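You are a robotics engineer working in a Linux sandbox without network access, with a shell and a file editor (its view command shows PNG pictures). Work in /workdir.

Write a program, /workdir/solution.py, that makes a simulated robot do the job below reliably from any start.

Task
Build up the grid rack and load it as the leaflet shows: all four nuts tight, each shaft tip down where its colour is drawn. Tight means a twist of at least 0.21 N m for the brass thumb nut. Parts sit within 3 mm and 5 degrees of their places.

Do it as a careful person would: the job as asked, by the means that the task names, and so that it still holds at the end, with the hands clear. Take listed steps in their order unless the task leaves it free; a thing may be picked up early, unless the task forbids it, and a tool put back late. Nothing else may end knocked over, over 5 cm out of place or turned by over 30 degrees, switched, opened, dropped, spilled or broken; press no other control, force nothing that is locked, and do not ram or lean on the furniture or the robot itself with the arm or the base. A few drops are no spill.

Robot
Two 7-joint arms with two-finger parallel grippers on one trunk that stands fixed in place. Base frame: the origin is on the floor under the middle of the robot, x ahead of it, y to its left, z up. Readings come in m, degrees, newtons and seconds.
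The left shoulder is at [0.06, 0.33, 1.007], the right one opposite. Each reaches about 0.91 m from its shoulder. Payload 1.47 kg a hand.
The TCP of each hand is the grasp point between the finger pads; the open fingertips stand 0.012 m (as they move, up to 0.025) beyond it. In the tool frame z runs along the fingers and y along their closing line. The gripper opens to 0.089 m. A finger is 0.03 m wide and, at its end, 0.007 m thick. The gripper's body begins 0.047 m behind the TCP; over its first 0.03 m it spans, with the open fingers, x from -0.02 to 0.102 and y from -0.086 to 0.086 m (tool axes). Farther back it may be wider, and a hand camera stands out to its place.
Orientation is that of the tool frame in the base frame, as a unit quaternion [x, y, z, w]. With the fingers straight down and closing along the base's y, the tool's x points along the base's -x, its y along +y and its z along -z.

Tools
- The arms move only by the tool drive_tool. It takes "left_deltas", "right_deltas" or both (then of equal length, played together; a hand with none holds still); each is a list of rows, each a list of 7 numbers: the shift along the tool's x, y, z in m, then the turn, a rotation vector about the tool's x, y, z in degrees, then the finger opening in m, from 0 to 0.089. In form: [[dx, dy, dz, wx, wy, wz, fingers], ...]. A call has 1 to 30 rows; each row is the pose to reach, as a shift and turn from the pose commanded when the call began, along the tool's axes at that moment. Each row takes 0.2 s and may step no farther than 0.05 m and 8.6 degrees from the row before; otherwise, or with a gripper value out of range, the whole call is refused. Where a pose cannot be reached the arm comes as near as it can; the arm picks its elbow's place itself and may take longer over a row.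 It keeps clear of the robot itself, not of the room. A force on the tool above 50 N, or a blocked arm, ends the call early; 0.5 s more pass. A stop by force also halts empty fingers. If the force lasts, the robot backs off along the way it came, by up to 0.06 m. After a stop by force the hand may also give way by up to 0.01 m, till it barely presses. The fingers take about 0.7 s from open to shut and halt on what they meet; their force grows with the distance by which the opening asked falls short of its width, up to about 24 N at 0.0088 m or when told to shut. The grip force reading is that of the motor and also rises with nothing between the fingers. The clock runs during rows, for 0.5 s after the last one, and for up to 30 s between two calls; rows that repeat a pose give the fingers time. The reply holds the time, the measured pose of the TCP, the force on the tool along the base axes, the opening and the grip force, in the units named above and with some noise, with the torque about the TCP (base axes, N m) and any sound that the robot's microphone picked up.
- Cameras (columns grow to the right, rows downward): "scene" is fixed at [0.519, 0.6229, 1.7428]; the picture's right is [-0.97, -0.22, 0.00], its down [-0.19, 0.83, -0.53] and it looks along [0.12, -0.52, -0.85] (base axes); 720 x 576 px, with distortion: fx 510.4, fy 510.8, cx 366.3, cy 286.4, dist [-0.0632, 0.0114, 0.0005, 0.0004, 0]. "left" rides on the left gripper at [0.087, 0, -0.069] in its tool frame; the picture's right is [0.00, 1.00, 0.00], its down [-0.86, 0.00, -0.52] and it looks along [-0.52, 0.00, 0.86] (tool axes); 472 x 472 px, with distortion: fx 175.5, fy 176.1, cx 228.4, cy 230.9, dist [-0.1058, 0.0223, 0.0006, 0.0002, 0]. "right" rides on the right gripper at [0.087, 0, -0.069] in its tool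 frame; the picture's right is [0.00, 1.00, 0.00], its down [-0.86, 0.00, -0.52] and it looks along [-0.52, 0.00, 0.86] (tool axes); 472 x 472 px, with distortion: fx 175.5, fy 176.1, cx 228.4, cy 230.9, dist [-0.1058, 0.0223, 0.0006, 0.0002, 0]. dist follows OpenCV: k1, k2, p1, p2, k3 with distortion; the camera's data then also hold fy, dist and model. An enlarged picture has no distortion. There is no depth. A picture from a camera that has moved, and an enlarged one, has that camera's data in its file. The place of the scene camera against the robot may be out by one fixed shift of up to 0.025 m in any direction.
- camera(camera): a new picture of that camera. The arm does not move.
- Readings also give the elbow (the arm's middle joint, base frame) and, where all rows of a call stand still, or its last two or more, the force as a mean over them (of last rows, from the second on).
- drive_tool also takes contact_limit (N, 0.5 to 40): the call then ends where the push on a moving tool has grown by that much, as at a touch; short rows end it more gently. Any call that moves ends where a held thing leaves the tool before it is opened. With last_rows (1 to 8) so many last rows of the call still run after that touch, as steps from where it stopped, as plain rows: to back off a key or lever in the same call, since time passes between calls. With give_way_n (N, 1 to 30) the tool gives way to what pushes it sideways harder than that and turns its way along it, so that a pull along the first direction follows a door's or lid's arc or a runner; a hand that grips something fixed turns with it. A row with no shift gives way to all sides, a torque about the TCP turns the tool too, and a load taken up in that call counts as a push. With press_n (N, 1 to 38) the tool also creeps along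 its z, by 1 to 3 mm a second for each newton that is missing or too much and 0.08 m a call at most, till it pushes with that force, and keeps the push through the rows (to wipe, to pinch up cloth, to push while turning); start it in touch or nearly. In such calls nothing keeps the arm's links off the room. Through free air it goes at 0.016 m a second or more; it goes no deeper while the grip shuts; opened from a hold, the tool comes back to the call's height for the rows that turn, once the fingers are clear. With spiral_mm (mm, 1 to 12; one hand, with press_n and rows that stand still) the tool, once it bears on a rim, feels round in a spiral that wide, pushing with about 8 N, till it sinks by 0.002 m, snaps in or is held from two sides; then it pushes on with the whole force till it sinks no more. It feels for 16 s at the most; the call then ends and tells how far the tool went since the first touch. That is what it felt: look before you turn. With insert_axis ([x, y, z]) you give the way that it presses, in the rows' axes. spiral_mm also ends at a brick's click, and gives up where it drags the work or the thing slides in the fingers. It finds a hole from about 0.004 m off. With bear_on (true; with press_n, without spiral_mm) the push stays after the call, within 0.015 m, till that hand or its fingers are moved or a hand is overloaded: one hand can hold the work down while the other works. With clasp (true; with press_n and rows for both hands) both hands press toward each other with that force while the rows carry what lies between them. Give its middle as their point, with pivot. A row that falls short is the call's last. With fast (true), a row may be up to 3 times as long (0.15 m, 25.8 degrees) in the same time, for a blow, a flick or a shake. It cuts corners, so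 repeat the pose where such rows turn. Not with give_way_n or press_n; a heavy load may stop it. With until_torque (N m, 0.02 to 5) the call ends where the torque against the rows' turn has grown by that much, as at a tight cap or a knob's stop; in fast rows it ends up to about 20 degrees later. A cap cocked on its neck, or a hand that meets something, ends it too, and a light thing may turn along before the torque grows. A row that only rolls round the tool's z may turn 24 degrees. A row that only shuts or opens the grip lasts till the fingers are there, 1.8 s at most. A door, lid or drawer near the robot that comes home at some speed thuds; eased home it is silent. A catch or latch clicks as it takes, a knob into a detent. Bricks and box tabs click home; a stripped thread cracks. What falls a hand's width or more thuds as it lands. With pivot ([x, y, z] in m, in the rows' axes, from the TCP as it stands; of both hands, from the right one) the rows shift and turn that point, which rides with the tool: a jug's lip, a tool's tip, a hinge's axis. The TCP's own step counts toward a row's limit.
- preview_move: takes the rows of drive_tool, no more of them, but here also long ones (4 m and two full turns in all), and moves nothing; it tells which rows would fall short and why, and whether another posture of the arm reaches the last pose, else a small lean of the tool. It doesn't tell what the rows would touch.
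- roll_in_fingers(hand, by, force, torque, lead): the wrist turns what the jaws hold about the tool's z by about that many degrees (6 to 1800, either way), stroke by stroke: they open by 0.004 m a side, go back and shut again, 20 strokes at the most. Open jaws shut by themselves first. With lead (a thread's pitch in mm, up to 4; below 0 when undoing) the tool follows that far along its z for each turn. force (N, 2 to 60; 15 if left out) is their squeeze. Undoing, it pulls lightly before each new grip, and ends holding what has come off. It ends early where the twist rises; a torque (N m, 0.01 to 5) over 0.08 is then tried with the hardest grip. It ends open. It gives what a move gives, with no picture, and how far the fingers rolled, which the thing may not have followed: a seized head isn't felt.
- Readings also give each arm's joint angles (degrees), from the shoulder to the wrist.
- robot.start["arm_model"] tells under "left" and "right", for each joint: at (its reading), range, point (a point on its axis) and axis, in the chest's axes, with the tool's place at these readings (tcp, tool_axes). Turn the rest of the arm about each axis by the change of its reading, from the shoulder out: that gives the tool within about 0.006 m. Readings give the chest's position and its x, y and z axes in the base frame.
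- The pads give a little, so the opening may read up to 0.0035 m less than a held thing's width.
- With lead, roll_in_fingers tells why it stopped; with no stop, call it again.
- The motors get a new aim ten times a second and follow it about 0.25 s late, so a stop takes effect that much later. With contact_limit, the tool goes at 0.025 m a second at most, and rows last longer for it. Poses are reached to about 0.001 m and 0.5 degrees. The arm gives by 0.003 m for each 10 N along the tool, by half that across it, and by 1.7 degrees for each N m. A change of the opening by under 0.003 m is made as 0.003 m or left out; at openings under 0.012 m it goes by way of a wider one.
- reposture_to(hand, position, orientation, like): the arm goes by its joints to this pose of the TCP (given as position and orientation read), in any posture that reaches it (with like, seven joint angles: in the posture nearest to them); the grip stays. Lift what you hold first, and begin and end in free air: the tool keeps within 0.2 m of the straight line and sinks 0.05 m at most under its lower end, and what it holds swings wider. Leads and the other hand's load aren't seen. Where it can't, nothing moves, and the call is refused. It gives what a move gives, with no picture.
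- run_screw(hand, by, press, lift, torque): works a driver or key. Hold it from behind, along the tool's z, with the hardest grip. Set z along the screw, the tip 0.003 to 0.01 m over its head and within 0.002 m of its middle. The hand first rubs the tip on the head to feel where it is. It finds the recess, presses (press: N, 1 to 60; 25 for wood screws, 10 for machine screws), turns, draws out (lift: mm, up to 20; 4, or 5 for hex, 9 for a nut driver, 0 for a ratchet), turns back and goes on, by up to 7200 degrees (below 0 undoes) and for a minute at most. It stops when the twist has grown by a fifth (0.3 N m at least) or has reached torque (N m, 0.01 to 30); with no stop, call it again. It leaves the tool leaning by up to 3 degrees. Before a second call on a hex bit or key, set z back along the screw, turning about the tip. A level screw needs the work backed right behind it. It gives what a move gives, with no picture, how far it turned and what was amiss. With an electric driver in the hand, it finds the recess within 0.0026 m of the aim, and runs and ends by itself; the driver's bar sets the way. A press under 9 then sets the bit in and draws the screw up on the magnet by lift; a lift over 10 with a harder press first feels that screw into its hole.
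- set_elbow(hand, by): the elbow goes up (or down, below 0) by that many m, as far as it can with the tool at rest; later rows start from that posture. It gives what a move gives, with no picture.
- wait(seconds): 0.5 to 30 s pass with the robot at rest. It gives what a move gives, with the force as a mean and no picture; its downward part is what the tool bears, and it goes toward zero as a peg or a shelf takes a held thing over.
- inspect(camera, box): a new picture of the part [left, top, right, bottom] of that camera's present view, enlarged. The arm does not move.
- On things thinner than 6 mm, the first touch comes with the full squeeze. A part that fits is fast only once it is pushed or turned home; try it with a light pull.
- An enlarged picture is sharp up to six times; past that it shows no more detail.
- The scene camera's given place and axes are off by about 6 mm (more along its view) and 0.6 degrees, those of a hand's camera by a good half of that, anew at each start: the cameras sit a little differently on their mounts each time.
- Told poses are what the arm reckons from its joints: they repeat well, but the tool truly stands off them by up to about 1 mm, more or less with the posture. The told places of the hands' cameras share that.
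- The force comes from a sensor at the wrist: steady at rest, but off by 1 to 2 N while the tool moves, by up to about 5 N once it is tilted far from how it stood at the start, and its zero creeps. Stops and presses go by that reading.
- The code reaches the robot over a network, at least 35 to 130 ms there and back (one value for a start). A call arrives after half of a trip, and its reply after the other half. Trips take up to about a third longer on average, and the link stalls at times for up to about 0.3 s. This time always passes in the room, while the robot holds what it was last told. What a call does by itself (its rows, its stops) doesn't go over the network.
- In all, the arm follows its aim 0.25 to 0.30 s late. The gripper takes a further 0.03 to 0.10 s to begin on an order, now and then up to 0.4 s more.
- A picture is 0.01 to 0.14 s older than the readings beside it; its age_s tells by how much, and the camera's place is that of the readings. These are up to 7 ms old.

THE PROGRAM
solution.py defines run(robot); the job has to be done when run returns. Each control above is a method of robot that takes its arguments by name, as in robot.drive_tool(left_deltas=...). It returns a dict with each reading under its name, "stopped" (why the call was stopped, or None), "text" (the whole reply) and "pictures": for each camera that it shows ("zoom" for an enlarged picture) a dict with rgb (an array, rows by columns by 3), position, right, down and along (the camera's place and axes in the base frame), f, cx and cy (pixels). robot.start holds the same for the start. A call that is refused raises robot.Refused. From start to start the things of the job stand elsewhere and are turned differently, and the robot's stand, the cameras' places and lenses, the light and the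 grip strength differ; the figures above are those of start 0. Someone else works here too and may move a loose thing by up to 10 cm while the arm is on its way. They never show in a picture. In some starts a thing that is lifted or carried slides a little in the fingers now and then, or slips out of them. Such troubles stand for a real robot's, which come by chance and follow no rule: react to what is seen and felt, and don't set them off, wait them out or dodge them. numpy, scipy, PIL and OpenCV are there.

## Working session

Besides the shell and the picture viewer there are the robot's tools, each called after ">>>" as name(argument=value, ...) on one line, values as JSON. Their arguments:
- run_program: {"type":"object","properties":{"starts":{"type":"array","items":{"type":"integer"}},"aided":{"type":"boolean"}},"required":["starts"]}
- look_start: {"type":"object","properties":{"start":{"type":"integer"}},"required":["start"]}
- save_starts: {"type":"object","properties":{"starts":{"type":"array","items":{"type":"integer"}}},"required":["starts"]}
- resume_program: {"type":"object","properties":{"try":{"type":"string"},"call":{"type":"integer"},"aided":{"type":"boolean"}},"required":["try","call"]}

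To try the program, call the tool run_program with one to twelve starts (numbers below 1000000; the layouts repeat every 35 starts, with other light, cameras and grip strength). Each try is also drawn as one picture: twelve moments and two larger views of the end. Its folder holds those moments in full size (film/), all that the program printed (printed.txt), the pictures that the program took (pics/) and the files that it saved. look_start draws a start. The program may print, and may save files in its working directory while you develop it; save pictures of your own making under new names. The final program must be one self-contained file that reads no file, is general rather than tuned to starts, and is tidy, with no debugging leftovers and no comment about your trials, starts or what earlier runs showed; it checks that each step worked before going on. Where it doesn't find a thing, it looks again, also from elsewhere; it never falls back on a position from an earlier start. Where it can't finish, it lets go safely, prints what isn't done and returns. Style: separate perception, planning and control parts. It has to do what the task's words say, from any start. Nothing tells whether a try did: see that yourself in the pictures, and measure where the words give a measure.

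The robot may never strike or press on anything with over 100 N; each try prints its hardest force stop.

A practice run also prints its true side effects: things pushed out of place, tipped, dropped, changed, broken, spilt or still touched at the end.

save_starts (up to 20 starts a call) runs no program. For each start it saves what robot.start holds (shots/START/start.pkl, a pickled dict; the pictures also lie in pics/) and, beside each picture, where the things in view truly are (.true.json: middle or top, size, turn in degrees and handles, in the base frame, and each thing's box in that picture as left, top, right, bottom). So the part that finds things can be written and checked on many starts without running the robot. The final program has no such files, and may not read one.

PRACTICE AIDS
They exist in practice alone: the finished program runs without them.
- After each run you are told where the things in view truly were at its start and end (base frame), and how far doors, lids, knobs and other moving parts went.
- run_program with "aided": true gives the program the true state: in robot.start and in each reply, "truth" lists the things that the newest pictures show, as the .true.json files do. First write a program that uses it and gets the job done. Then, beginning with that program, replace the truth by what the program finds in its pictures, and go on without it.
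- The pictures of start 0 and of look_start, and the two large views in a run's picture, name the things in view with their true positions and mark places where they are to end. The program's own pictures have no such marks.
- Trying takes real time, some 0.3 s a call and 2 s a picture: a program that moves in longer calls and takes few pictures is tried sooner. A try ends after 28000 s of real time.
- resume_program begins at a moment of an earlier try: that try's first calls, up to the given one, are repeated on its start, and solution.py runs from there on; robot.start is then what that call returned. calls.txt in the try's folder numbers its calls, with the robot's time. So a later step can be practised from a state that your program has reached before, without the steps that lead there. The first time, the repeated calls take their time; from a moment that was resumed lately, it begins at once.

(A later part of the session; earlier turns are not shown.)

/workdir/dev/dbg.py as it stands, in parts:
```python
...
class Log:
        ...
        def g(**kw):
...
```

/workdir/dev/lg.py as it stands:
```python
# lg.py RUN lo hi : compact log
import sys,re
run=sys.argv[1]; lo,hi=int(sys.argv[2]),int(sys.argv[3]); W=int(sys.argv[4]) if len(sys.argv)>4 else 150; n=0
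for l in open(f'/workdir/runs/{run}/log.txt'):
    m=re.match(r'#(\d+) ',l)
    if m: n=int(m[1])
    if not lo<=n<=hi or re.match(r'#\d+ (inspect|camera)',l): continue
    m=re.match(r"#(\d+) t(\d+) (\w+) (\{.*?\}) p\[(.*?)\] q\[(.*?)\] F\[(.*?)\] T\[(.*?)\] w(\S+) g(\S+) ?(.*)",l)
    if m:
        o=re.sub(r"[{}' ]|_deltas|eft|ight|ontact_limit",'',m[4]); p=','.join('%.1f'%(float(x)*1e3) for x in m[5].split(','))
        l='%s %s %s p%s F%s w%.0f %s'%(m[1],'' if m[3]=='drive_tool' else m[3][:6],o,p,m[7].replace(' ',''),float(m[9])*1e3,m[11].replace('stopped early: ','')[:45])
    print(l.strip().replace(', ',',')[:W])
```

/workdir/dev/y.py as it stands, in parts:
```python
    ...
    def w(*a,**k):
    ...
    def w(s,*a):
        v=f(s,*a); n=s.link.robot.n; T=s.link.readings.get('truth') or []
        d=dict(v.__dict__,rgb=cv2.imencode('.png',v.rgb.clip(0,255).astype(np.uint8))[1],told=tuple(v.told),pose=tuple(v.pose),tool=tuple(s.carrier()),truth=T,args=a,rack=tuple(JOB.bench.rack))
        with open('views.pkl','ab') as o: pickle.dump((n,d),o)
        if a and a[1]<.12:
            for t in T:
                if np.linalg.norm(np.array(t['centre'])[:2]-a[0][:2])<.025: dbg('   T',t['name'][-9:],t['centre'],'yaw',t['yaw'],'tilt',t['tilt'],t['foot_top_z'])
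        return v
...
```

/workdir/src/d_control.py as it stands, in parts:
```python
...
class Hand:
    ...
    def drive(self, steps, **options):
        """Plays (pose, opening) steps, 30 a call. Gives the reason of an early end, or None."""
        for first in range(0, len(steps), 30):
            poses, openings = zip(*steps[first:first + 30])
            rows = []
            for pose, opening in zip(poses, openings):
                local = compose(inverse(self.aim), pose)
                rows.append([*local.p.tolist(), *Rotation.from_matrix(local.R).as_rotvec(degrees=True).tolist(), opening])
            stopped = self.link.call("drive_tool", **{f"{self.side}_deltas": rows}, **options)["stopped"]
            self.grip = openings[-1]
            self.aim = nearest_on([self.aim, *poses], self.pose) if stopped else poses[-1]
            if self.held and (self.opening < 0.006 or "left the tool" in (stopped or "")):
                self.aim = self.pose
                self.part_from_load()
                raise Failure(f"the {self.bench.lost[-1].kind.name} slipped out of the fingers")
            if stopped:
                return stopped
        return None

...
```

```bash
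cd /workdir; cat dev/t44.py; cat dev/tk.py; cat dev/dbg.py
```

```text
exec(open('/workdir/dev/tk.py').read())
import sys
from multiprocessing import Pool
def one(run):
    V=views(run); o=''; n=int(run.split('start')[1]); L=open(f'/workdir/runs/{run}/log.txt').read(); D={}
    pl=[float(x) for x in re.findall(r'>> find_plate.*?P\(\[(.*?),(.*?),',L)[0]]; c=np.array([round((pl[0]-730)/50)*50+720,round((pl[1]-310)/50)*50-20,781])
    for side in SIDES:
        ks=[int(m[1]) for m in re.finditer(r"#(\d+) inspect \{'camera': '%s'"%side,L)][:6]; D[side]=[V[k] for k in ks]
        vs=[mkview(V[k]) for k in ks]; mount,rack,q=calibrate(vs,Pose(*V[ks[-1]]['rack']))
        o+=' | %s %s yaw%5.2f q%.2f m%s %s'%(side[0],(rack.p*1e3-c).round(1),heading(rack.R[:,0]),q,(mount[:3]*1e3).round(1),np.degrees(mount[3:]).round(2))
    D['c']=c/1e3; pickle.dump(D,open(f'/tmp/cal_{run}.pkl','wb'))
    return run[-3:]+o
np.set_printoptions(sign=' ',floatmode='maxprec_equal')
with Pool(8) as p:
    for o in p.map(one,sorted(os.path.basename(r) for r in glob.glob('/workdir/runs/040_*')+glob.glob('/workdir/runs/038_*'))): print(o)
import pickle,time,json,os,glob
from PIL import Image
exec(''.join(open(f).read() for f in sorted(glob.glob('/workdir/src/[a-c]_*.py'))))
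np.set_printoptions(precision=4, suppress=True, linewidth=160)
st=pickle.load(open('/workdir/shots/0/start.pkl','rb'))
A={s:ArmModel(st,s) for s in SIDES}
table=[slab(upright([1,0,0.74],0),(2,2),-0.1,0)]
NOB=np.zeros((0,4))
def shot_truth(n):
    seen={}
    for f in glob.glob(f'/workdir/shots/{n}/pics/*true*'):
        T=json.load(open(f)); T=T if isinstance(T,list) else T['things']
        for t in T: seen[(t['name'],tuple(t['centre']))]=t
    return list(seen.values())
def true_rack(n):
    p=[t for t in shot_truth(n%35) if 'plate' in t['name']][0]['centre']; return upright([p[0]-.01,p[1]-.33,.78],0)
def load(f,mount=None):
    d=pickle.load(open(f if f.endswith('pkl') else f+'.pkl','rb')); v=View.__new__(View); v.__dict__.update(d); v.rgb=v.rgb.astype(np.float32); v.told=Pose(*v.told); v.pose=Pose(*v.pose)
    if mount is not None: v.pose=nudged(v.told,mount)
    return v
S20=[0,1,4,5,8,9,12,15,18,19]
def v20(n,name):
    d=f'/workdir/runs/020_start{n}/'
    def ld(k,m=None):
        v=load(d+k,m); v.centre=v.centre-.5; return v
    side=name.split('_')[0]; f=d+side+'_cal2.pkl'
    if name=='scene': return ld(name)
    if not os.path.exists(f): pickle.dump(calibrate([ld(f'{side}_c{k}') for k in range(6)],true_rack(n))[0],open(f,'wb'))
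    return ld(name,pickle.load(open(f,'rb')))
def truth20(n,w): return [t for t in pickle.load(open(f'/workdir/runs/020_start{n}/truth.pkl','rb')) if w in t['name']]
def draw(v,pts,name,k=2):
    im=cv2.resize(v.rgb.clip(0,255).astype(np.uint8),None,fx=k,fy=k,interpolation=cv2.INTER_CUBIC)
    for p in v.project(pts): cv2.circle(im,tuple(int(round(x)) for x in np.clip((p+.5)*k-.5,-99,9999)),1,(0,255,0),-1)
    Image.fromarray(im).save('/workdir/pics/'+name+'.png')
def views(run):
    out={}
    with open(f'/workdir/runs/{run}/views.pkl','rb') as f:
        while True:
            try: n,d=pickle.load(f)
            except EOFError: return out
            out[n]=d
def mkview(d):
    v=View.__new__(View); v.__dict__.update(d); v.rgb=cv2.imdecode(d['rgb'],1).astype(np.float32); v.told=Pose(*v.told); v.pose=Pose(*v.pose); v.tool=Pose(*v.tool); return v
def rect(v,c,half,step,name,grid=.02):
    im,pts=v.from_above(np.array(c,float),half,step); im=np.clip(np.nan_to_num(im)**.75*4.2,0,255).astype(np.uint8)[::-1,::-1].copy(); pts=pts[::-1,::-1]
    for ax,vals in((0,pts[:,0,0]),(1,pts[0,:,1])):
        for g in np.arange(np.ceil(vals.min()/grid)*grid,vals.max(),grid):
            k=int(np.abs(vals-g).argmin())
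            if ax==0: im[k,::6]=(255,255,0); cv2.putText(im,'%d'%round(g*1e3),(0,k),0,.35,(255,255,0))
            else: im[::6,k]=(255,255,0); cv2.putText(im,'%d'%round(g*1e3),(k,10),0,.35,(255,255,0))
    Image.fromarray(im).save('/workdir/pics/'+name+'.png')
KINDS={k.name:k for k in (PLATE,SPACER,NUT,*SHAFTS.values())}
def truth_part(t):
    n=t['name']; c=np.array(t['centre'],float)
    if 'plate' in n: return Part(PLATE,upright(c+UP*.0015,t['yaw']+90))
    k=SPACER if 'spacer' in n else NUT if 'nut' in n else SHAFTS[n.split()[0]]
    ax=UP if t['tilt']<1 else level(t['yaw'])*np.sin(np.radians(t['tilt']))+UP*np.cos(np.radians(t['tilt']))
    return Part(k,pointing(c+ax*k.length/2,ax))
def true_bench(n):
    b=Bench(true_rack(n)); b.loose=apart([truth_part(t) for t in shot_truth(n) if 'plate' not in t['name']])+[truth_part(t) for t in shot_truth(n) if 'plate' in t['name']][:1]; b.enter_holders()
    b.fixtures['leaflet']=[slab(Pose(b.at(.30,-.09,.095),rotation([0,1,0],-60)),LEAFLET_HALF,-.01,.004)]
    return b
def benches(run):
    out={}
    with open(f'/workdir/runs/{run}/bench.pkl','rb') as f:
        while True:
            try: n,d=pickle.load(f)
            except EOFError: return out
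            b=Bench(Pose(*d['rack'])); P=lambda L:[Part(KINDS[k],Pose(*p)) for k,p in L]
            b.loose,b.built,b.lost=P(d['loose']),P(d['built']),P(d['lost']); b.fixtures={k:[Solid(Pose(*f_),h) for f_,h in v] for k,v in d['fix'].items()}; b.joints=d['joints']; out[n]=b
M=list(A.values())
def tsph(op,held=None):
    s=[finger_spheres(op),hand_spheres(op)]
    return np.vstack(s+[part_spheres(held)] if held else s)
import re
_c={}
def balanced(run,V,n):
    side=[m[2] for l in open(f'/workdir/runs/{run}/log.txt') for m in [re.match(r"#(\d+) (?:inspect|camera) \{'camera': '(\w+)'",l)] if m and int(m[1])==n][0]
    if (run,side) not in _c:
        ks=[int(m[1]) for l in open(f'/workdir/runs/{run}/log.txt') for m in [re.match(r"#(\d+) inspect \{'camera': '%s'"%side,l)] if m][:6]
        _c[run,side]=colour_cast([mkview(V[k]) for k in ks],true_rack(int(run.split('start')[1])))
    v=mkview(V[n]); v.rgb=(v.rgb/_c[run,side]).astype(np.float32); return v
_v20=v20
def v20(n,name):
    v=_v20(n,name); side=name.split('_')[0]
    if (n,side) not in _c: _c[n,side]=colour_cast([_v20(n,f'{side}_c{k}') for k in range(6)],true_rack(n))
    v.rgb=(v.rgb/_c[n,side]).astype(np.float32); return v
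import time, pickle
from PIL import Image
np.set_printoptions(precision=4, suppress=True, linewidth=200)
LOGF=open('log.txt','w')
def dbg(*a): print(*a,file=LOGF,flush=True)
CAP=[2200]
class Log:
    STD=('time_s','left_position','left_orientation','left_ft_','left_opening','left_grasp','left_joint ','left_elbow','right_position','right_orientation','right_ft_','right_opening','right_grasp','right_joint ','right_elbow','chest ','left joints allow','right joints allow','left_mean','right_mean')
    def __init__(s,r): s.r=r; s.start=r.start; s.Refused=r.Refused; s.n=0; s.f=LOGF
    def __getattr__(s,k):
        f=getattr(s.r,k)
        def g(**kw):
            s.n+=1
            if s.n>CAP[0]: raise RuntimeError('call cap')
            r=f(**kw); x=[l.replace('the force on the tool changed by as much as was asked; the commanded pose now lies on the row\'s line, as far along as the tool got','CONTACT') for l in r['text'].split('\n') if not l.startswith(s.STD)]
            if k in('inspect','camera'): s.f.write('#%d %s %s\n'%(s.n,k,kw)); return r
            o={a:(len(b) if a.endswith('deltas') else b) for a,b in kw.items() if a not in('position','orientation','like')}
            sd='left' if ('left_deltas' in kw or kw.get('hand')=='left') else 'right' if k!='wait' else getattr(s,'sd','left'); s.sd=sd
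            if 'time_s' in r: s.f.write('#%d t%.0f %s %s p%s q%s F%s T%s w%s g%s %s\n'%(s.n,r['time_s'],k,o,r[sd+'_position'],[round(a) for a in r[sd+'_joint angles']],r[sd+'_ft_force'],r[sd+'_ft_torque'],r[sd+'_opening'],r[sd+'_grasp_force'],' | '.join(x))); s.f.flush()
            return r
        return g
def show(h,tag=''):
    dbg(tag,h.side[0],'t',h.link.readings['time_s'],'p',h.pose.p,'q',h.joints.round().astype(int),'F',h.reading('ft_force'),'T',h.reading('ft_torque'),'w',h.opening)
def shot(link,cam,name,box=None):
    p=link.robot.inspect(camera=cam,box=[int(b) for b in box])['pictures']['zoom'] if box is not None else link.robot.camera(camera=cam)['pictures'][cam]
    Image.fromarray(p['rgb']).save(name+'.png'); pickle.dump(p,open(name+'.pkl','wb')); return p
def tru(link,name,cam='scene'):
    return [t for t in link.robot.camera(camera=cam)['truth'] if name in t['name']]
def enter(h,path,boxes):
    q,c=h.model.best_posture(path,boxes,h.joints); dbg('  enter',h.side,None if q is None else q.round(),round(c,1))
    try: h.reposture(path[0],q)
    except Failure as e:
        dbg('   refused',e); h.move(path[0]); show(h,'cart')
        try: h.reposture(path[0],q)
        except Failure as e: dbg('   refused again',e)
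```

```bash
cd /workdir; python3 dev/lg.py 040_start372 990 1075 170
```

```text
990  r:6 p531.5,-532.3,988.4 F-0.4,0.7,-1.0 w89
992  r:7 p531.9,-531.9,1079.6 F-0.2,1.1,-1.3 w89
993 repost hand:r p569.8,-274.6,1079.3 F-1.2,1.1,-1.0 w89
994  r:6 p569.6,-275.8,988.5 F-0.6,0.8,-0.9 w89
>> measure  -> [[0.8023 blue [659.9,-420.9,778.5] ax[1.0,0.013,0.011]] [0.8023 blue [659.9,-420.8,778.5] ax[1.0,0.013,0.011]] [0.5367 blue [804.4,-419.0,779.2] ax[-1.0,-0
996  r:11 p572.1,-407.5,1033.0 F-0.3,1.1,-1.0 w89
998  r:6 p572.9,-406.2,1079.7 F-0.4,1.1,-1.0 w89
999 repost hand:r p506.7,-556.0,1079.6 F-0.4,0.9,-1.3 w89
1000  r:7 p507.5,-555.0,954.8 F-0.4,1.0,-1.1 w89
1002  r:8 p508.0,-553.2,1079.1 F-0.7,0.9,-1.3 w89
1003 repost hand:r p553.7,-246.2,1080.1 F-0.8,1.1,-0.7 w89
1004  r:7 p553.8,-247.8,954.1 F-1.0,0.7,-0.8 w89
>> measure  -> [[0.7458 blue [659.4,-421.2,779.8] ax[1.0,0.017,0.002]] [0.7458 blue [659.4,-421.2,779.8] ax[1.0,0.017,0.002]]] 2.7s
>> examine  -> blue [659.4,-421.2,779.8] ax[1.0,0.017,0.002] 6.5s
>> arrived  -> False 0.0s
>> handover  -> P([715.1,-181.2,929.7] z[0.258,0.962,0.087]) 0.0s
>> handover  -> P([715.1,-181.3,930.8] z[0.259,0.966,-0.0]) 0.1s
>> handover  -> P([715.1,-181.2,929.7] z[0.258,0.962,0.087]) 0.0s
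>> handover  -> P([715.1,-181.3,930.8] z[0.259,0.966,-0.0]) 0.0s
>> handover  -> P([715.1,-181.1,928.5] z[0.255,0.951,0.174]) 0.0s
>> handover  -> P([715.1,-181.1,928.5] z[0.255,0.951,0.174]) 0.0s
>> handover  -> P([715.2,-180.9,947.4] z[0.25,0.933,0.259]) 0.1s
>> handover  -> P([715.2,-180.9,947.4] z[0.25,0.933,0.259]) 0.1s
>> handover  -> P([715.1,-181.3,930.8] z[0.259,0.966,-0.0]) 0.0s
>> handover  -> P([715.1,-181.2,929.7] z[0.258,0.962,0.087]) 0.0s
>> handover  -> P([595.3,-180.1,946.4] z[0.243,0.908,0.342]) 0.1s
>> handover  -> P([716.9,-174.5,930.8] z[0.259,0.966,-0.0]) 0.1s
>> workable  -> [G(right P([675.4,-419.9,785.7] z[0.005,-0.174,-0.985]) sp2.6 m0.6) [P([675.3,-412.2,829.4] z[0.005,-0.174,-0.985]) P([675.4,-419.9,785.7] z[0.005,-0.174,
== pick [blue [659.4,-421.2,779.8] ax[1.0,0.017,0.002] G(right P([675.4,-419.9,785.7] z[0.005,-0.174,-0.985]) sp2.6 m0.6)]
1006  r:1 p553.8,-247.7,954.2 F-0.9,1.1,-0.8 w48
1007  r:14 p675.3,-411.8,829.4 F-0.6,1.0,-0.5 w48
>> refit [blue [659.4,-421.2,779.8] ax[1.0,0.017,0.002]] -> blue [660.5,-419.2,779.8] ax[1.0,-0.001,0.002] 0.1s
1009  r:4 p676.4,-410.7,829.4 F-0.5,1.0,-0.8 w48
1010  r:9,c:4.0 p676.0,-418.2,786.3 F-0.4,0.8,-0.4 w48
1011  r:1 p676.0,-420.7,787.3 F-1.2,-2.2,1.0 w33
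1012  r:7 p675.9,-418.0,815.4 F-0.6,0.9,-9.4 w32
== pass_shaft [P([10.7,0.0,-9.0] z[0.766,0.0,-0.643])]
== present [Hand function]
>> handover  -> P([719.2,-176.3,930.3] z[0.259,0.966,0.002]) 0.1s
1013  r:29 p720.1,-176.2,930.9 F-0.8,-0.1,-10.4 w32
>> find_held  -> blue [720.7,-167.9,912.9] ax[0.011,0.041,0.999] 2.5s
1015  r:4 p721.8,-171.9,930.8 F-0.5,0.4,-10.2 w32
1016  l:24 p721.2,-165.7,1038.7 F-0.5,0.4,2.1 w56
>> find_top [blue shaft [722.3,-163.9,1002.6]] -> [724.4,-166.7,1003.4] 0.1s
1018  l:5,c:5.0 p724.4,-166.1,1014.5 F-0.5,0.2,2.2 w56
>> find_top [blue shaft [724.4,-166.7,1003.4]] -> [724.4,-166.9,1003.4] 0.1s
1020  l:6,c:5.0 p725.0,-166.3,989.8 F-0.7,0.5,1.8 w56
>> find_top [blue shaft [724.4,-166.9,1003.4]] -> [724.4,-167.1,1003.6] 0.1s
1022  l:1 p723.8,-166.6,989.5 F0.5,0.2,2.1 w43
1023  r:1 p721.8,-172.0,930.7 F-0.4,0.2,-1.2 w60
1024  r:7 p690.2,-288.2,925.4 F-0.5,0.7,-1.5 w60
1025  r:9 p690.5,-288.0,1079.7 F-0.3,0.2,-1.5 w60
1026 repost hand:r p647.7,-269.9,1079.6 F-0.6,0.6,-1.5 w60
1027  r:7 p647.3,-269.5,949.1 F-0.2,0.1,-1.3 w60
== present [Hand function]
1028  l:30 p678.9,30.5,1066.9 F-0.4,0.5,-6.9 w43
1029  l:1 p678.8,30.4,1066.7 F-0.7,0.3,-6.9 w43
>> find_swung  -> blue [682.3,29.5,990.9] ax[-0.067,0.026,0.997] 0.1s
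>> find_end_on  -> blue [684.0,29.0,989.3] ax[-0.067,0.026,0.997] 0.1s
1032  l:6 p679.1,28.5,1068.5 F-0.8,0.2,-7.0 w43
>> find_swung  -> blue [678.4,30.6,990.7] ax[0.014,-0.009,1.0] 0.1s
>> find_end_on  -> blue [676.8,30.0,991.2] ax[0.014,-0.009,1.0] 0.1s
== insert_shaft [P([680.3,28.1,1068.1] z[0.661,-0.32,-0.679]) P([680.3,28.1,925.1] z[0.661,-0.32,-0.679])]
1035  l:4 p680.4,28.3,1067.8 F-0.4,0.5,-6.9 w43
1036  l:30,c:4.0 p679.8,27.6,1008.2 F-0.3,0.1,-7.2 w43
1037  l:3,c:4.0 p680.7,28.2,1002.1 F-0.3,0.2,-6.7 w43
1038  l:4 p680.6,28.0,1002.3 F-0.3,0.2,-6.7 w43
1039  l:12,c:5.0 p680.0,28.7,945.1 F-0.6,0.1,-7.0 w43
1040  l:4 p679.9,28.6,945.5 F-0.6,0.1,-6.7 w43
1041  l:4 p680.3,27.5,944.9 F-0.4,-0.3,-6.8 w43
1042  l:4 p680.1,28.4,945.3 F-0.7,-0.1,-7.0 w43
1043  l:12,c:5.0 p680.2,28.1,933.9 F-1.2,0.1,-4.8 w43 stopped in row 9 (left hand): CONTACT
1044  l:6 p680.7,27.7,943.7 F-0.7,-0.5,-7.0 w43
1045  l:4 p682.0,27.8,945.7 F-0.5,-0.1,-6.9 w43
1046  l:4 p682.0,27.3,944.8 F-0.4,0.1,-7.0 w43
1047  l:12,c:5.0 p681.9,26.5,933.9 F0.2,0.1,-3.5 w43 stopped in row 10 (left hand): CONTACT
1048  l:6 p681.8,26.9,944.2 F-0.3,-0.1,-7.0 w43
1049  l:4 p678.5,28.9,945.5 F-0.5,0.0,-6.9 w43
1050  l:12,c:5.0 p678.6,29.0,925.3 F0.2,-0.1,-4.1 w43 stopped in row 12 (left hand): CONTACT
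1051  l:1 p679.1,29.0,924.4 F-0.9,-0.1,2.1 w56
1052  l:6 p679.8,28.8,968.6 F-0.7,-0.2,2.1 w56
== centre_shaft [blue shaft [679.5,30.0,937.6] P([678.6,29.0,925.3] z[0.663,-0.319,-0.677])]
1053  r:19 p378.9,-470.2,1117.1 F-0.7,0.9,-1.4 w60
1054  l:7 p580.0,78.2,984.5 F-0.6,-0.2,2.2 w56
1056  l:7 p579.2,76.8,1080.2 F-0.8,-0.2,1.9 w56
1057 repost hand:l p678.7,30.1,1080.3 F-0.7,-0.2,2.1 w56
1058  l:7 p680.2,30.7,968.0 F-0.8,0.0,2.5 w56
>> find_top [blue shaft [679.5,30.0,937.6]] -> [679.8,29.7,938.5] 0.1s
>> find_axis  -> [-8.7,-0.1,1000.0] 0.1s
>> shaft_offsets  -> [[0.3,-0.4,0.0],[0.8,-0.4,-0.0],[1.1,-0.3,-0.0]] 0.8s
>> find_top [blue shaft [678.5,29.9,937.6]] -> [679.8,29.7,938.5] 0.1s
>> arrived  -> True 0.2s
== install [red shaft [-0.0413 0.0792 0.158] method]
>> arrived  -> False 0.0s
>> arrived  -> False 0.0s
>> handover  -> P([719.0,-168.5,930.6] z[0.259,0.966,-0.0]) 0.1s
>> workable  -> [G(right P([674.3,-477.5,777.8] z[-0.0,-0.0,-1.0]) sp11.8 m11.2) [P([674.3,-477.5,822.8] z[-0.0,-0.0,-1.0]) P([674.3,-477.5,777.8] z[-0.0,-0.0,-1.0]) P([6
== pick [red s[658.3,-477.5,779.8] ax[1.0,0.002,0.0] G(right P([674.3,-477.5,777.8] z[-0.0,-0.0,-1.0]) sp11.8 m11.2)]
1061  l:20 p382.5,470.9,1116.8 F-0.5,-0.2,1.1 w56
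1062  r:1 p379.8,-470.3,1117.4 F-0.4,0.9,-1.0 w48
1063  r:4 p380.4,-470.3,1117.6 F-0.2,1.0,-1.0 w48
1064 repost hand:r p664.0,-476.0,1080.9 F-0.2,0.8,-1.1 w48
1065  r:11 p674.0,-476.6,822.1 F-0.5,1.0,-0.9 w48
>> refit [red s[658.3,-477.5,779.8] ax[1.0,0.002,0.0]] -> red s[660.5,-477.1,779.8] ax[1.0,-0.01,0.0] 0.1s
1067  r:4 p676.5,-476.9,822.2 F-0.5,0.7,-1.2 w48
1068  r:9,c:4.0 p676.5,-477.2,778.3 F-0.5,1.1,-0.9 w48
1069  r:1 p676.0,-480.3,778.2 F0.3,-2.8,-1.1 w32
1070  r:7 p676.3,-477.3,807.5 F-0.5,0.9,-10.0 w32
== pass_shaft [P([10.7,0.0,-9.0] z[0.766,0.0,-0.643])]
== present [Hand function]
>> handover  -> P([721.8,-168.0,930.4] z[0.259,0.966,-0.002]) 0.0s
1071  r:28 p720.5,-168.8,932.0 F-0.7,0.1,-10.5 w32
>> find_held  -> red s[718.7,-169.2,914.5] ax[-0.0,0.016,1.0] 1.3s
1073  r:4 p720.8,-166.9,931.7 F-0.7,0.0,-10.7 w32
1074  r:4 p720.8,-167.0,932.0 F-0.4,0.3,-10.6 w32
1075  l:30,c:12.0 p494.2,259.7,1090.9 F-0.6,0.0,1.5 w56
```

```bash
cd /workdir; python3 dev/lg.py 040_start379 228 345 150 | grep -v "fit_plate" | cut -c1-130 | head -130
```

```text
>> arrived  -> True 0.2s
== install [nut [0.074 -0.119 0.124] method]
>> arrived  -> False 0.0s
>> arrived  -> False 0.0s
>> workable  -> [G(right P([602.4,-174.9,771.0] z[0.612,-0.354,-0.707]) sp13.4 m9.5) [P([602.4,-174.9,816.0] z[0.612,-0.354,-0.707
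== pick [nut[609.7,-179.1,747.3] ax[0.0,0.0,1.0] G(right P([602.4,-174.9,771.0] z[0.612,-0.354,-0.707]) sp13.4 m9.5)]
229  l:22 p380.9,470.3,1118.7 F-0.2,0.4,0.3 w56
230  r:1 p381.3,-471.0,1115.5 F-0.3,0.4,0.2 w37
231  r:4 p381.3,-471.0,1115.5 F-0.1,0.7,0.3 w37
232 repost hand:r p602.6,-174.7,1080.0 F-0.2,0.8,-0.2 w37
233  r:11 p601.4,-174.7,815.9 F-0.2,0.7,0.3 w37
>> refit [nut[609.7,-179.1,747.3] ax[0.0,0.0,1.0]] -> nut[611.4,-181.3,747.3] ax[0.0,0.0,1.0] 0.0s
235  r:4 p603.8,-176.8,815.9 F-0.1,0.7,0.0 w37
236  r:4 p604.8,-177.4,816.2 F-0.2,0.7,0.1 w37
237  r:4 p603.5,-176.6,815.9 F0.0,0.4,0.1 w37
238  r:9,c:4.0 p604.2,-177.8,771.1 F-0.1,0.6,0.1 w37
239  r:1 p604.1,-177.7,771.2 F0.0,0.7,0.4 w28
240  r:5 p604.4,-177.4,779.3 F-0.2,0.7,-0.4 w28
== present [Hand partial]
241  r:30 p803.5,-196.2,919.3 F-0.1,0.3,-0.5 w28
242  r:9 p807.1,-151.1,955.6 F-0.1,0.9,-0.3 w28
>> find_end_on  -> nut[815.2,-149.9,931.0] ax[-0.002,-0.003,1.0] 0.1s
>> locate [[844.8,-140.5,906.3]] -> [845.3,-140.2,906.3] 0.0s
245  r:6 p838.6,-142.1,951.0 F0.0,0.7,-0.3 w28
246  r:4 p839.0,-142.5,943.9 F0.1,0.7,-0.3 w28
247  r:7,c:3.0 p839.1,-142.3,940.0 F-0.1,0.6,1.1 w28 stopped in row 6 (right hand): CONTACT
248  r:4 p838.9,-142.6,943.8 F0.2,0.8,-0.3 w28
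249  r:4 p839.8,-141.7,943.7 F0.2,1.1,-0.3 w28
250  r:7,c:3.0 p839.5,-141.6,940.1 F0.6,0.5,0.8 w28 stopped in row 6 (right hand): CONTACT
251  r:4 p839.5,-141.5,943.8 F0.0,0.6,-0.6 w28
252  r:4 p837.6,-143.0,943.8 F0.0,0.7,-0.3 w28
253  r:4 p837.6,-142.9,943.6 F0.4,0.6,-0.4 w28
254  r:7,c:3.0 p837.4,-142.0,938.4 F-0.3,0.9,-0.8 w28 stopped in row 6 (right hand): CONTACT
255  r:4,c:3.0 p837.3,-142.0,932.6 F-0.6,1.6,-0.9 w28 stopped in row 4 (right hand): CONTACT
256  r:1 p837.4,-143.7,933.8 F0.0,0.8,0.2 w37
257  r:6 p837.5,-143.8,969.7 F0.2,0.6,0.1 w37
>> find_top [nut [844.8,-140.5,910.3]] -> [844.6,-140.3,911.3] 0.1s
>> arrived  -> True 0.1s
== tighten [[0.074 -0.119 0.124]]
>> turning_stroke  -> [[844.8,-140.5,892.3] 13.57 40 35] 0.1s
259  r:4 p838.6,-142.3,955.9 F0.3,0.5,-0.2 w37
>> locate [[844.8,-140.5,906.3]] -> [844.4,-140.7,906.3] 0.0s
261  r:8 p839.2,-138.0,956.3 F0.3,0.9,0.0 w37
262 wait seconds:0.5 p839.2,-138.0,956.3 F0.0,0.9,0.1 w37
263 wait seconds:0.5 p839.2,-138.0,956.3 F0.2,1.0,0.2 w37
264 wait seconds:0.5 p839.2,-138.0,956.3 F-0.1,0.8,0.1 w37
265 wait seconds:0.5 p839.2,-138.0,956.3 F0.1,0.8,0.1 w37
266  r:13 p840.2,-145.6,955.5 F0.1,0.5,0.0 w37
267 wait seconds:0.5 p840.2,-145.5,955.6 F0.2,0.7,-0.1 w37
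268 wait seconds:0.5 p840.2,-145.5,955.6 F0.1,0.6,-0.1 w37
269 wait seconds:0.5 p840.2,-145.5,955.6 F0.1,0.6,0.2 w37
270 wait seconds:0.5 p840.2,-145.5,955.6 F0.3,0.6,0.0 w37
271  r:8 p838.5,-141.9,956.0 F0.4,0.5,0.1 w37
272  r:9,c:4.0 p839.1,-141.9,920.3 F0.2,0.4,0.1 w37
273  r:7 p840.6,-144.3,921.3 F-1.4,2.0,1.0 w28
274  r:9,until_torque:0.21 p839.2,-138.3,921.3 F-2.8,2.2,2.1 w28
275  r:11 p840.2,-144.3,921.0 F-2.2,1.4,0.0 w28
276  r:9,until_torque:0.21 p838.8,-137.8,921.0 F-3.7,1.8,0.0 w28
277  r:11 p840.3,-144.2,920.8 F-2.2,1.7,1.3 w27
278  r:9,until_torque:0.21 p839.0,-138.1,920.5 F-3.0,2.2,0.0 w27
279  r:11 p840.0,-144.3,921.4 F-2.4,1.2,0.5 w28
280  r:9,until_torque:0.21 p838.8,-138.1,921.3 F-2.7,2.3,0.1 w28
281  r:11 p840.2,-144.3,921.0 F-2.2,1.6,0.1 w28
282  r:9,until_torque:0.21 p838.7,-138.1,920.8 F-3.3,2.0,0.1 w28
283  r:11 p840.3,-144.3,921.4 F-1.8,2.4,0.9 w28
284  r:9,until_torque:0.21 p838.9,-138.0,921.1 F-2.7,3.0,0.0 w28
285  r:11 p840.0,-144.8,920.1 F-2.2,1.5,0.0 w28
286  r:9,until_torque:0.21 p838.4,-137.9,920.0 F-5.5,0.7,0.0 w28
287  r:11 p840.6,-144.2,922.0 F-2.6,1.4,0.7 w28
288  r:9,until_torque:0.21 p838.9,-138.1,921.9 F-3.3,0.6,-0.1 w28
289  r:11 p840.6,-143.9,921.6 F0.2,2.9,0.5 w27
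290  r:9,until_torque:0.21 p839.2,-138.3,921.6 F-2.4,3.7,0.0 w27
291  r:11 p840.1,-144.5,921.6 F-2.6,0.8,0.3 w28
292  r:9,until_torque:0.21 p838.3,-137.9,921.5 F-4.1,0.6,0.0 w28
293  r:11 p840.1,-144.7,920.8 F-2.9,0.9,0.3 w28
294  r:9,until_torque:0.21 p838.6,-137.9,921.0 F-4.6,1.2,0.1 w28
295  r:11 p840.1,-144.6,921.7 F-1.9,2.0,0.4 w28
296  r:9,until_torque:0.21 p838.8,-138.0,921.6 F-3.9,1.5,0.3 w28
297  r:11 p840.5,-144.1,921.7 F-0.8,3.1,0.2 w28
298  r:9,until_torque:0.21 p839.2,-138.3,921.7 F-0.8,4.8,0.2 w28
299  r:11 p840.4,-144.1,921.5 F-2.2,1.8,0.9 w28
300  r:9,until_torque:0.21 p839.0,-138.2,921.4 F-2.7,2.8,0.2 w28
301  r:11 p840.1,-144.2,921.7 F-2.2,1.6,1.0 w28
302  r:9,until_torque:0.21 p838.8,-137.9,921.7 F-3.2,2.0,0.1 w28
303  r:11 p840.0,-144.9,922.3 F-1.5,2.2,0.3 w27
304  r:9,until_torque:0.21 p838.6,-137.9,922.0 F-5.7,2.9,0.2 w27
305  r:11 p840.2,-144.6,922.1 F-1.9,2.0,0.5 w28
306  r:9,until_torque:0.21 p838.5,-138.1,922.0 F-3.5,2.3,0.1 w28
307  r:11 p839.9,-144.9,921.3 F-2.5,0.7,0.2 w28
308  r:9,until_torque:0.21 p838.6,-138.0,921.3 F-3.6,0.8,0.0 w28
309  r:11 p839.9,-144.7,922.2 F-2.3,1.6,0.0 w28
310  r:9,until_torque:0.21 p838.6,-138.1,922.0 F-3.6,2.7,0.4 w28
311  r:11 p840.4,-144.2,922.0 F-1.4,2.7,0.6 w28
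312  r:9,until_torque:0.21 p838.9,-138.2,921.8 F0.7,4.3,0.1 w28
313  r:11 p840.0,-144.7,921.3 F-2.2,1.6,0.1 w28
314  r:9,until_torque:0.21 p838.9,-138.1,921.1 F-3.4,3.5,-0.1 w28
315  r:11 p840.2,-144.3,922.7 F-1.0,3.0,2.4 w28
316  r:9,until_torque:0.21 p838.9,-138.1,922.5 F0.2,4.0,1.6 w28
317  r:11 p840.2,-144.2,921.8 F0.4,2.9,0.2 w28
318  r:9,until_torque:0.21 p838.8,-138.2,921.6 F-0.5,4.0,0.2 w28
319  r:11 p840.0,-144.7,922.5 F-2.2,1.7,0.1 w27
320  r:9,until_torque:0.21 p838.6,-137.9,922.0 F-2.2,2.6,0.0 w28
321  r:11 p839.9,-144.7,922.1 F-1.3,2.5,0.1 w28
322  r:9,until_torque:0.21 p838.4,-138.0,921.9 F-4.4,2.2,0.2 w28
323  r:11 p839.7,-144.8,922.0 F-1.6,2.0,0.5 w28
324  r:9,until_torque:0.21 p838.3,-137.8,921.7 F-2.7,2.3,0.1 w28
325  r:11 p839.8,-144.9,921.7 F-2.9,0.9,0.3 w28
326  r:9,until_torque:0.21 p838.5,-137.9,921.5 F-3.2,3.2,0.0 w28
327  r:11 p839.6,-145.2,922.2 F-2.3,0.8,0.4 w28
328  r:9,until_torque:0.21 p838.3,-137.9,921.9 F-3.0,0.7,-0.1 w28
329  r:11 p839.8,-144.8,921.6 F-1.7,2.0,0.4 w28
330  r:9,until_torque:0.21 p838.7,-138.0,921.4 F-0.5,3.9,0.0 w28
331  r:11 p840.0,-144.7,922.5 F-2.4,2.5,1.2 w28
332  r:9,until_torque:0.21 p838.5,-138.0,922.2 F-0.5,4.4,0.0 w28
333  r:11 p839.8,-144.6,921.5 F-1.5,1.8,0.0 w28
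334  r:9,until_torque:0.21 p838.7,-138.1,921.6 F-0.4,4.2,-0.2 w28
335  r:11 p839.7,-145.0,922.2 F-1.8,1.5,0.1 w28
336  r:1 p839.5,-144.6,922.2 F-1.1,2.2,0.0 w28
337  r:1 p839.5,-144.0,922.1 F-1.7,2.4,0.2 w27
338  r:1 p839.4,-143.5,922.1 F-1.3,2.7,-0.1 w28
339  r:1 p838.7,-143.4,922.2 F-2.5,3.0,-0.1 w28
340  r:1 p838.8,-143.0,922.1 F-1.6,3.5,0.1 w28
341  r:1 p838.8,-142.6,922.1 F-0.6,4.0,0.0 w28
342  r:1 p838.2,-142.5,922.1 F-1.2,4.7,0.0 w28
343  r:1 p838.3,-142.0,922.1 F-0.9,4.4,-0.2 w28
344  r:1 p838.0,-141.5,922.6 F-2.1,3.0,-0.1 w28
345  r:1 p838.1,-141.1,922.5 F0.5,4.7,-0.2 w28
```

```bash
cd /workdir; cat > dev/ll.py <<'E'
# ll.py RUN line_lo line_hi [W] : compact log by line numbers
import sys,re
run=sys.argv[1]; lo,hi=int(sys.argv[2]),int(sys.argv[3]); W=int(sys.argv[4]) if len(sys.argv)>4 else 130
for l in open(f'/workdir/runs/{run}/log.txt').readlines()[lo-1:hi]:
    if re.match(r'#\d+ (inspect|camera)',l) or l.startswith('>> handover'): continue
    m=re.match(r"#(\d+) t(\d+) (\w+) (\{.*?\}) p\[(.*?)\] q\[(.*?)\] F\[(.*?)\] T\[(.*?)\] w(\S+) g(\S+) ?(.*)",l)
    if m:
        o=re.sub(r"[{}' ]|_deltas|eft|ight|ontact_limit",'',m[4]); p=','.join('%.1f'%(float(x)*1e3) for x in m[5].split(','))
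        l='%s %s %s p%s F%s w%.0f %s'%(m[1],'' if m[3]=='drive_tool' else m[3][:6],o,p,m[7].replace(' ',''),float(m[9])*1e3,m[11].replace('stopped early: ','').replace('stopped in ','')[:30])
    print(l.strip().replace(', ',',')[:W])
E
python3 dev/ll.py 040_start372 996 1014 170; echo ...; python3 dev/ll.py 040_start372 1046 1062 170; echo ...;  python3 dev/ll.py 040_start372 1275 1291 170
```

```text
>> workable  -> [G(right P([674.9,-296.4,789.8] z[0.008,-0.643,-0.766]) sp8.8 m4.5) [P([674.6,-274.3,816.2] z[0.008,-0.643,-0.766]) P([674.9,-296.4,789.8] z[0.008,-0.643,
== pick [blue [659.0,-305.0,779.8] ax[1.0,0.012,0.0] G(right P([674.9,-296.4,789.8] z[0.008,-0.643,-0.766]) sp8.8 m4.5)]
793  l:21 p381.1,471.3,1116.8 F0.3,-0.4,1.4 w56
794  r:1 p380.0,-469.9,1117.0 F-0.3,0.9,-0.6 w48
795  r:4 p380.0,-469.9,1117.0 F-0.6,0.8,-0.4 w48
796 repost hand:r p673.4,-274.1,1079.7 F-1.1,1.3,-0.4 w48
797  r:11 p673.5,-273.7,816.7 F-1.0,0.6,0.1 w48
>> refit [blue [659.0,-305.0,779.8] ax[1.0,0.012,0.0]] -> blue [661.5,-303.6,779.8] ax[1.0,0.008,0.0] 0.1s
799  r:4 p677.7,-272.9,815.6 F-1.0,1.0,-0.1 w48
800  r:7,c:4.0 p677.6,-295.4,790.1 F-0.8,1.2,0.0 w48
801  r:1 p677.6,-296.4,790.9 F-1.6,-1.0,2.5 w40
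802  r:1 p677.5,-295.4,790.0 F-1.0,0.4,-0.2 w48
803  r:7 p677.0,-273.0,816.5 F-1.3,0.6,0.0 w48
!! pick the fingers missed the blue shaft
804  r:10 p677.7,-273.3,876.5 F-1.1,0.8,-0.4 w48
== install [blue shaft [0.0413 0.0792 0.158] method]
>> arrived  -> False 0.0s
...
>> workable  -> [G(right P([675.6,-304.4,782.8] z[0.085,-0.171,-0.982]) sp3.2 m1.5) [P([675.4,-296.7,826.4] z[0.085,-0.171,-0.982]) P([675.6,-304.4,782.8] z[0.085,-0.171,
== pick [blue [660.1,-305.9,775.6] ax[0.996,0.029,0.081] G(right P([675.6,-304.4,782.8] z[0.085,-0.171,-0.982]) sp3.2 m1.5)]
826  r:1 p522.2,-154.6,955.1 F-1.0,0.8,-0.4 w48
827  r:8 p521.9,-155.2,1080.0 F-0.9,1.2,-0.5 w48
828 repost hand:r p675.4,-296.8,1079.7 F-0.5,0.6,-0.2 w48
829  r:11 p676.1,-296.9,826.7 F-0.5,0.9,0.0 w48
>> refit [blue [660.1,-305.9,775.6] ax[0.996,0.029,0.081]] -> blue [662.5,-304.6,775.8] ax[0.997,0.015,0.081] 0.0s
831  r:4 p677.5,-296.0,826.9 F-0.5,0.9,-0.5 w48
832  r:9,c:4.0 p678.0,-302.5,782.7 F-0.6,0.8,-0.3 w48
833  r:1 p678.2,-305.4,783.7 F-2.5,-1.7,1.8 w39
834  r:1 p678.3,-302.5,782.6 F-0.3,0.9,-0.1 w48
835  r:8 p678.7,-295.6,826.5 F-0.7,0.7,-0.3 w48
!! pick the fingers missed the blue shaft
836  r:10 p678.2,-295.2,886.6 F-0.9,0.5,0.1 w48
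== install [blue shaft [0.0413 0.0792 0.158] method]
>> arrived  -> False 0.0s
...
972 repost hand:l p379.5,469.7,1116.2 F-0.6,-0.1,1.3 w56
973  l:4 p380.9,470.6,1117.2 F-0.1,-0.1,1.1 w56
974  r:1 p380.4,-470.6,1116.6 F-0.5,1.1,-0.6 w48
975  r:4 p380.4,-470.6,1116.6 F-0.4,0.9,-0.8 w48
976 repost hand:r p673.4,-389.5,1080.4 F-1.4,0.7,-0.4 w48
977  r:11 p673.2,-389.7,815.6 F-0.8,0.9,-0.6 w48
>> refit [blue [658.6,-420.4,779.8] ax[1.0,0.011,0.0]] -> blue [661.2,-420.8,779.8] ax[1.0,0.021,0.0] 0.1s
979  r:4 p675.3,-390.0,816.4 F-1.2,0.7,-0.8 w48
980  r:7,c:4.0 p675.7,-412.0,789.2 F-0.8,1.2,-0.5 w48
981  r:1 p676.0,-413.0,790.5 F-1.3,-0.6,2.2 w40
982  r:1 p675.8,-412.0,789.6 F-0.8,1.2,-0.6 w48
983  r:7 p675.0,-390.0,816.3 F-0.8,1.2,-0.8 w48
!! pick the fingers missed the blue shaft
984  r:10 p675.2,-390.4,875.7 F-0.8,1.3,-0.9 w48
== install [blue shaft [-0.0413 0 0.158] method]
>> arrived  -> False 0.0s
```

```bash
cd /workdir; python3 dev/ll.py 040_start379 215 335 110
```

```text
144  l:3 p764.7,-17.3,927.8 F-0.2,-0.7,-8.8 w49
145  l:3 p764.9,-17.3,926.6 F-0.2,-0.4,-8.9 w49
146  l:3 p764.2,-16.0,925.7 F-0.3,-0.2,-7.0 w49
>> fit_plate  -> P([767.9,-17.7,916.3] z[-0.05,-0.003,0.999]) 0.0s
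148  l:3 p765.1,-16.8,926.3 F-0.2,-0.5,-8.9 w49
149  l:3 p764.8,-17.4,928.1 F-0.2,0.0,-8.9 w49
150  l:3 p764.8,-16.9,928.2 F-0.2,-0.3,-9.0 w49
>> fit_plate  -> P([768.1,-18.5,918.9] z[-0.053,0.003,0.999]) 0.1s
>> plate_pitch  -> 3 0.0s
== thread_plate [Hand P([765.8,-17.0,927.2] z[0.339,-0.114,-0.934])]
152  l:4 p765.5,-17.2,929.0 F-0.1,-0.1,-8.8 w49
>> fit_plate  -> P([768.7,-18.6,920.0] z[-0.053,0.001,0.999]) 0.1s
154  l:3 p765.9,-17.1,928.0 F-0.1,-0.3,-8.8 w49
155  l:3 p765.6,-16.9,926.2 F-0.1,-0.4,-8.4 w49
156  l:3 p765.5,-16.6,925.4 F0.0,-0.3,-7.4 w49
>> fit_plate  -> P([769.1,-18.1,915.9] z[-0.048,-0.002,0.999]) 0.1s
158  l:3 p765.6,-16.4,925.8 F0.0,-0.7,-8.4 w49
159  l:3 p765.2,-17.3,928.0 F0.0,-0.4,-8.8 w49
160  l:3 p766.0,-17.1,928.5 F0.1,-0.7,-8.5 w49
>> fit_plate  -> P([769.2,-18.7,919.4] z[-0.049,0.001,0.999]) 0.1s
>> plate_pitch  -> 3 0.0s
== thread_plate [Hand P([763.1,-17.1,927.0] z[0.34,-0.116,-0.933])]
162  l:4 p763.0,-16.8,929.4 F-0.1,-0.5,-8.9 w49
>> fit_plate  -> P([766.3,-18.3,920.0] z[-0.055,-0.008,0.998]) 0.1s
164  l:3 p763.5,-16.8,928.2 F-0.1,-0.6,-9.2 w49
165  l:3 p762.9,-16.6,926.1 F0.2,-0.2,-9.0 w49
166  l:3 p763.1,-17.4,925.2 F-0.2,-0.7,-7.8 w49
167  l:3 p763.0,-17.3,925.0 F0.5,-1.1,-5.9 w49
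>> fit_plate  -> P([766.4,-18.5,915.7] z[-0.049,-0.003,0.999]) 0.1s
169  l:3 p762.3,-17.0,925.0 F-1.0,-1.1,-6.9 w49
170  l:3 p762.9,-16.9,926.1 F-0.1,-0.4,-8.9 w49
171  l:3 p763.4,-17.1,927.9 F0.2,-0.4,-8.5 w49
>> fit_plate  -> P([766.5,-18.3,918.8] z[-0.048,0.002,0.999]) 0.1s
>> plate_pitch  -> 3 0.0s
== thread_plate [Hand P([765.3,-15.8,926.6] z[0.344,-0.109,-0.932])]
173  l:4 p765.0,-15.8,928.5 F-0.2,-0.5,-8.9 w49
>> fit_plate  -> P([768.4,-16.8,919.4] z[-0.059,-0.003,0.998]) 0.1s
175  l:3 p765.3,-15.6,926.9 F-0.2,-0.6,-9.1 w49
176  l:3 p765.9,-15.5,926.0 F0.0,-0.2,-9.0 w49
177  l:3 p765.1,-15.9,925.3 F0.1,-0.5,-6.4 w49
>> fit_plate  -> P([768.7,-17.5,915.9] z[-0.045,-0.004,0.999]) 0.1s
179  l:3 p764.6,-15.5,925.5 F-0.6,-0.1,-7.2 w49
180  l:3 p765.5,-15.9,927.1 F-0.1,0.2,-8.9 w49
181  l:3 p765.8,-15.8,927.9 F-0.1,0.0,-8.5 w49
>> fit_plate  -> P([769.1,-17.1,918.8] z[-0.05,-0.001,0.999]) 0.1s
>> plate_pitch  -> 2 0.0s
== thread_plate [Hand P([763.9,-15.8,925.4] z[0.333,-0.111,-0.936])]
183  l:4 p764.3,-15.6,927.7 F-0.6,-0.5,-8.9 w49
184  l:4 p764.0,-16.6,927.4 F-0.1,-0.1,-8.8 w49
185  l:4 p763.6,-15.7,927.0 F-0.1,-0.1,-8.7 w49
>> fit_plate  -> P([767.5,-17.2,917.7] z[-0.039,0.002,0.999]) 0.1s
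187  l:3 p763.6,-15.1,926.0 F-0.2,-0.3,-8.5 w49
188  l:3 p763.9,-14.9,924.5 F-0.2,0.0,-7.2 w49
>> fit_plate  -> P([767.6,-16.5,915.4] z[-0.036,-0.003,0.999]) 0.1s
190  l:3 p763.5,-15.7,925.8 F-0.6,-0.3,-9.0 w49
191  l:3 p764.0,-15.7,926.6 F-0.5,-0.2,-8.9 w49
192  l:3 p763.3,-15.1,927.4 F-0.3,-0.5,-9.0 w49
>> fit_plate  -> P([767.1,-16.5,917.9] z[-0.038,-0.001,0.999]) 0.1s
>> plate_pitch  -> 2 0.0s
== thread_plate [Hand P([763.5,-18.4,925.8] z[0.331,-0.113,-0.937])]
194  l:4 p763.9,-18.2,927.9 F-0.1,-0.2,-8.6 w49
>> fit_plate  -> P([767.5,-19.6,918.1] z[-0.038,0.0,0.999]) 0.1s
196  l:3 p763.4,-17.9,925.8 F-0.3,-0.4,-9.3 w49
197  l:3 p763.7,-18.0,924.9 F-0.1,-0.4,-8.8 w49
198  l:3 p763.4,-17.3,924.1 F0.5,-1.2,-8.1 w49
199  l:3 p763.2,-17.3,923.9 F2.1,-2.1,-5.2 w49
200  l:3 p763.3,-17.3,923.6 F1.8,-0.7,-3.5 w49
201  l:3 p763.4,-17.6,923.3 F2.5,-0.8,-3.1 w49
202  l:3 p759.7,-20.4,925.2 F-17.6,5.7,-0.4 w32 row 3 (left hand): the held th
!! thread_plate the grid plate slipped out of the fingers
203  l:10 p750.5,-12.5,983.4 F0.3,-0.1,-1.0 w0 row 9 (left hand): the held th
== install [grid plate [0 0 0.109] method]
204  l:1 p750.7,-12.4,983.8 F0.2,-0.6,0.4 w56
205  l:14 p768.4,-19.4,966.9 F-0.5,-0.6,0.3 w56
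>> fit_plate  -> None 0.2s
>> arrived  -> False 0.3s
== seek [grid plate [764.5,-22.7,914.4]]
207  l:22 p378.6,469.5,1114.6 F0.3,-0.3,0.5 w56
208  r:1 p379.1,-469.2,1116.4 F-0.1,0.5,-0.2 w89
209  r:18 p682.8,-57.9,1034.3 F-0.2,0.5,0.1 w89
>> find_plate  -> P([781.2,-24.7,911.5] z[0.14,0.089,0.986]) 2.0s
>> examine  -> grid [781.0,-24.8,910.0] ax[0.14,0.089,0.986] 2.3s
212  r:18 p381.1,-471.1,1115.5 F-0.6,0.6,0.3 w89
213  l:22 p771.0,-22.1,970.3 F-1.2,-0.6,0.1 w56
>> fit_plate  -> None 0.2s
>> arrived  -> False 0.4s
== restore_plate [grid [781.0,-24.8,910.0] ax[0.14,0.089,0.986]]
>> workable  -> [G(left P([774.6,56.7,909.2] z[0.127,-0.558,-0.82]) sp15.0 m0.0) [P([769.5,79.0,942.0] z[0.127
215  l:1 p770.8,-22.0,969.3 F-1.3,-0.6,0.0 w75
216  l:12 p769.9,79.6,941.3 F-1.0,-0.5,-0.6 w75
>> refit [grid [781.0,-24.8,910.0] ax[0.14,0.089,0.986]] -> grid [779.3,-23.7,909.7] ax[0.14,0.083,0.987] 0.1s
218  l:4 p768.1,79.6,942.7 F-1.1,0.0,-1.0 w75
219  l:9,c:4.0 p769.9,75.5,936.5 F-0.9,0.1,-0.5 w75 row 4 (left hand): CONTACT
220  l:7,c:4.0 p772.9,57.4,909.3 F-1.5,-0.8,-0.1 w75
221  l:1 p772.5,58.2,911.4 F-13.1,4.1,3.6 w53
222  l:30,c:20.0 p768.5,64.5,911.4 F-7.0,1.4,1.5 w50 row 7 (left hand): CONTACT
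223  l:1 p767.6,64.3,911.3 F-1.3,-0.1,-1.1 w76
224  l:7 p762.2,66.9,964.4 F-1.4,-0.1,-0.9 w76
!! install the grid plate had to be moved first
225  l:9 p761.9,66.4,1024.3 F-1.0,0.0,-0.8 w76
== install [grid plate [0 0 0.109] method]
```

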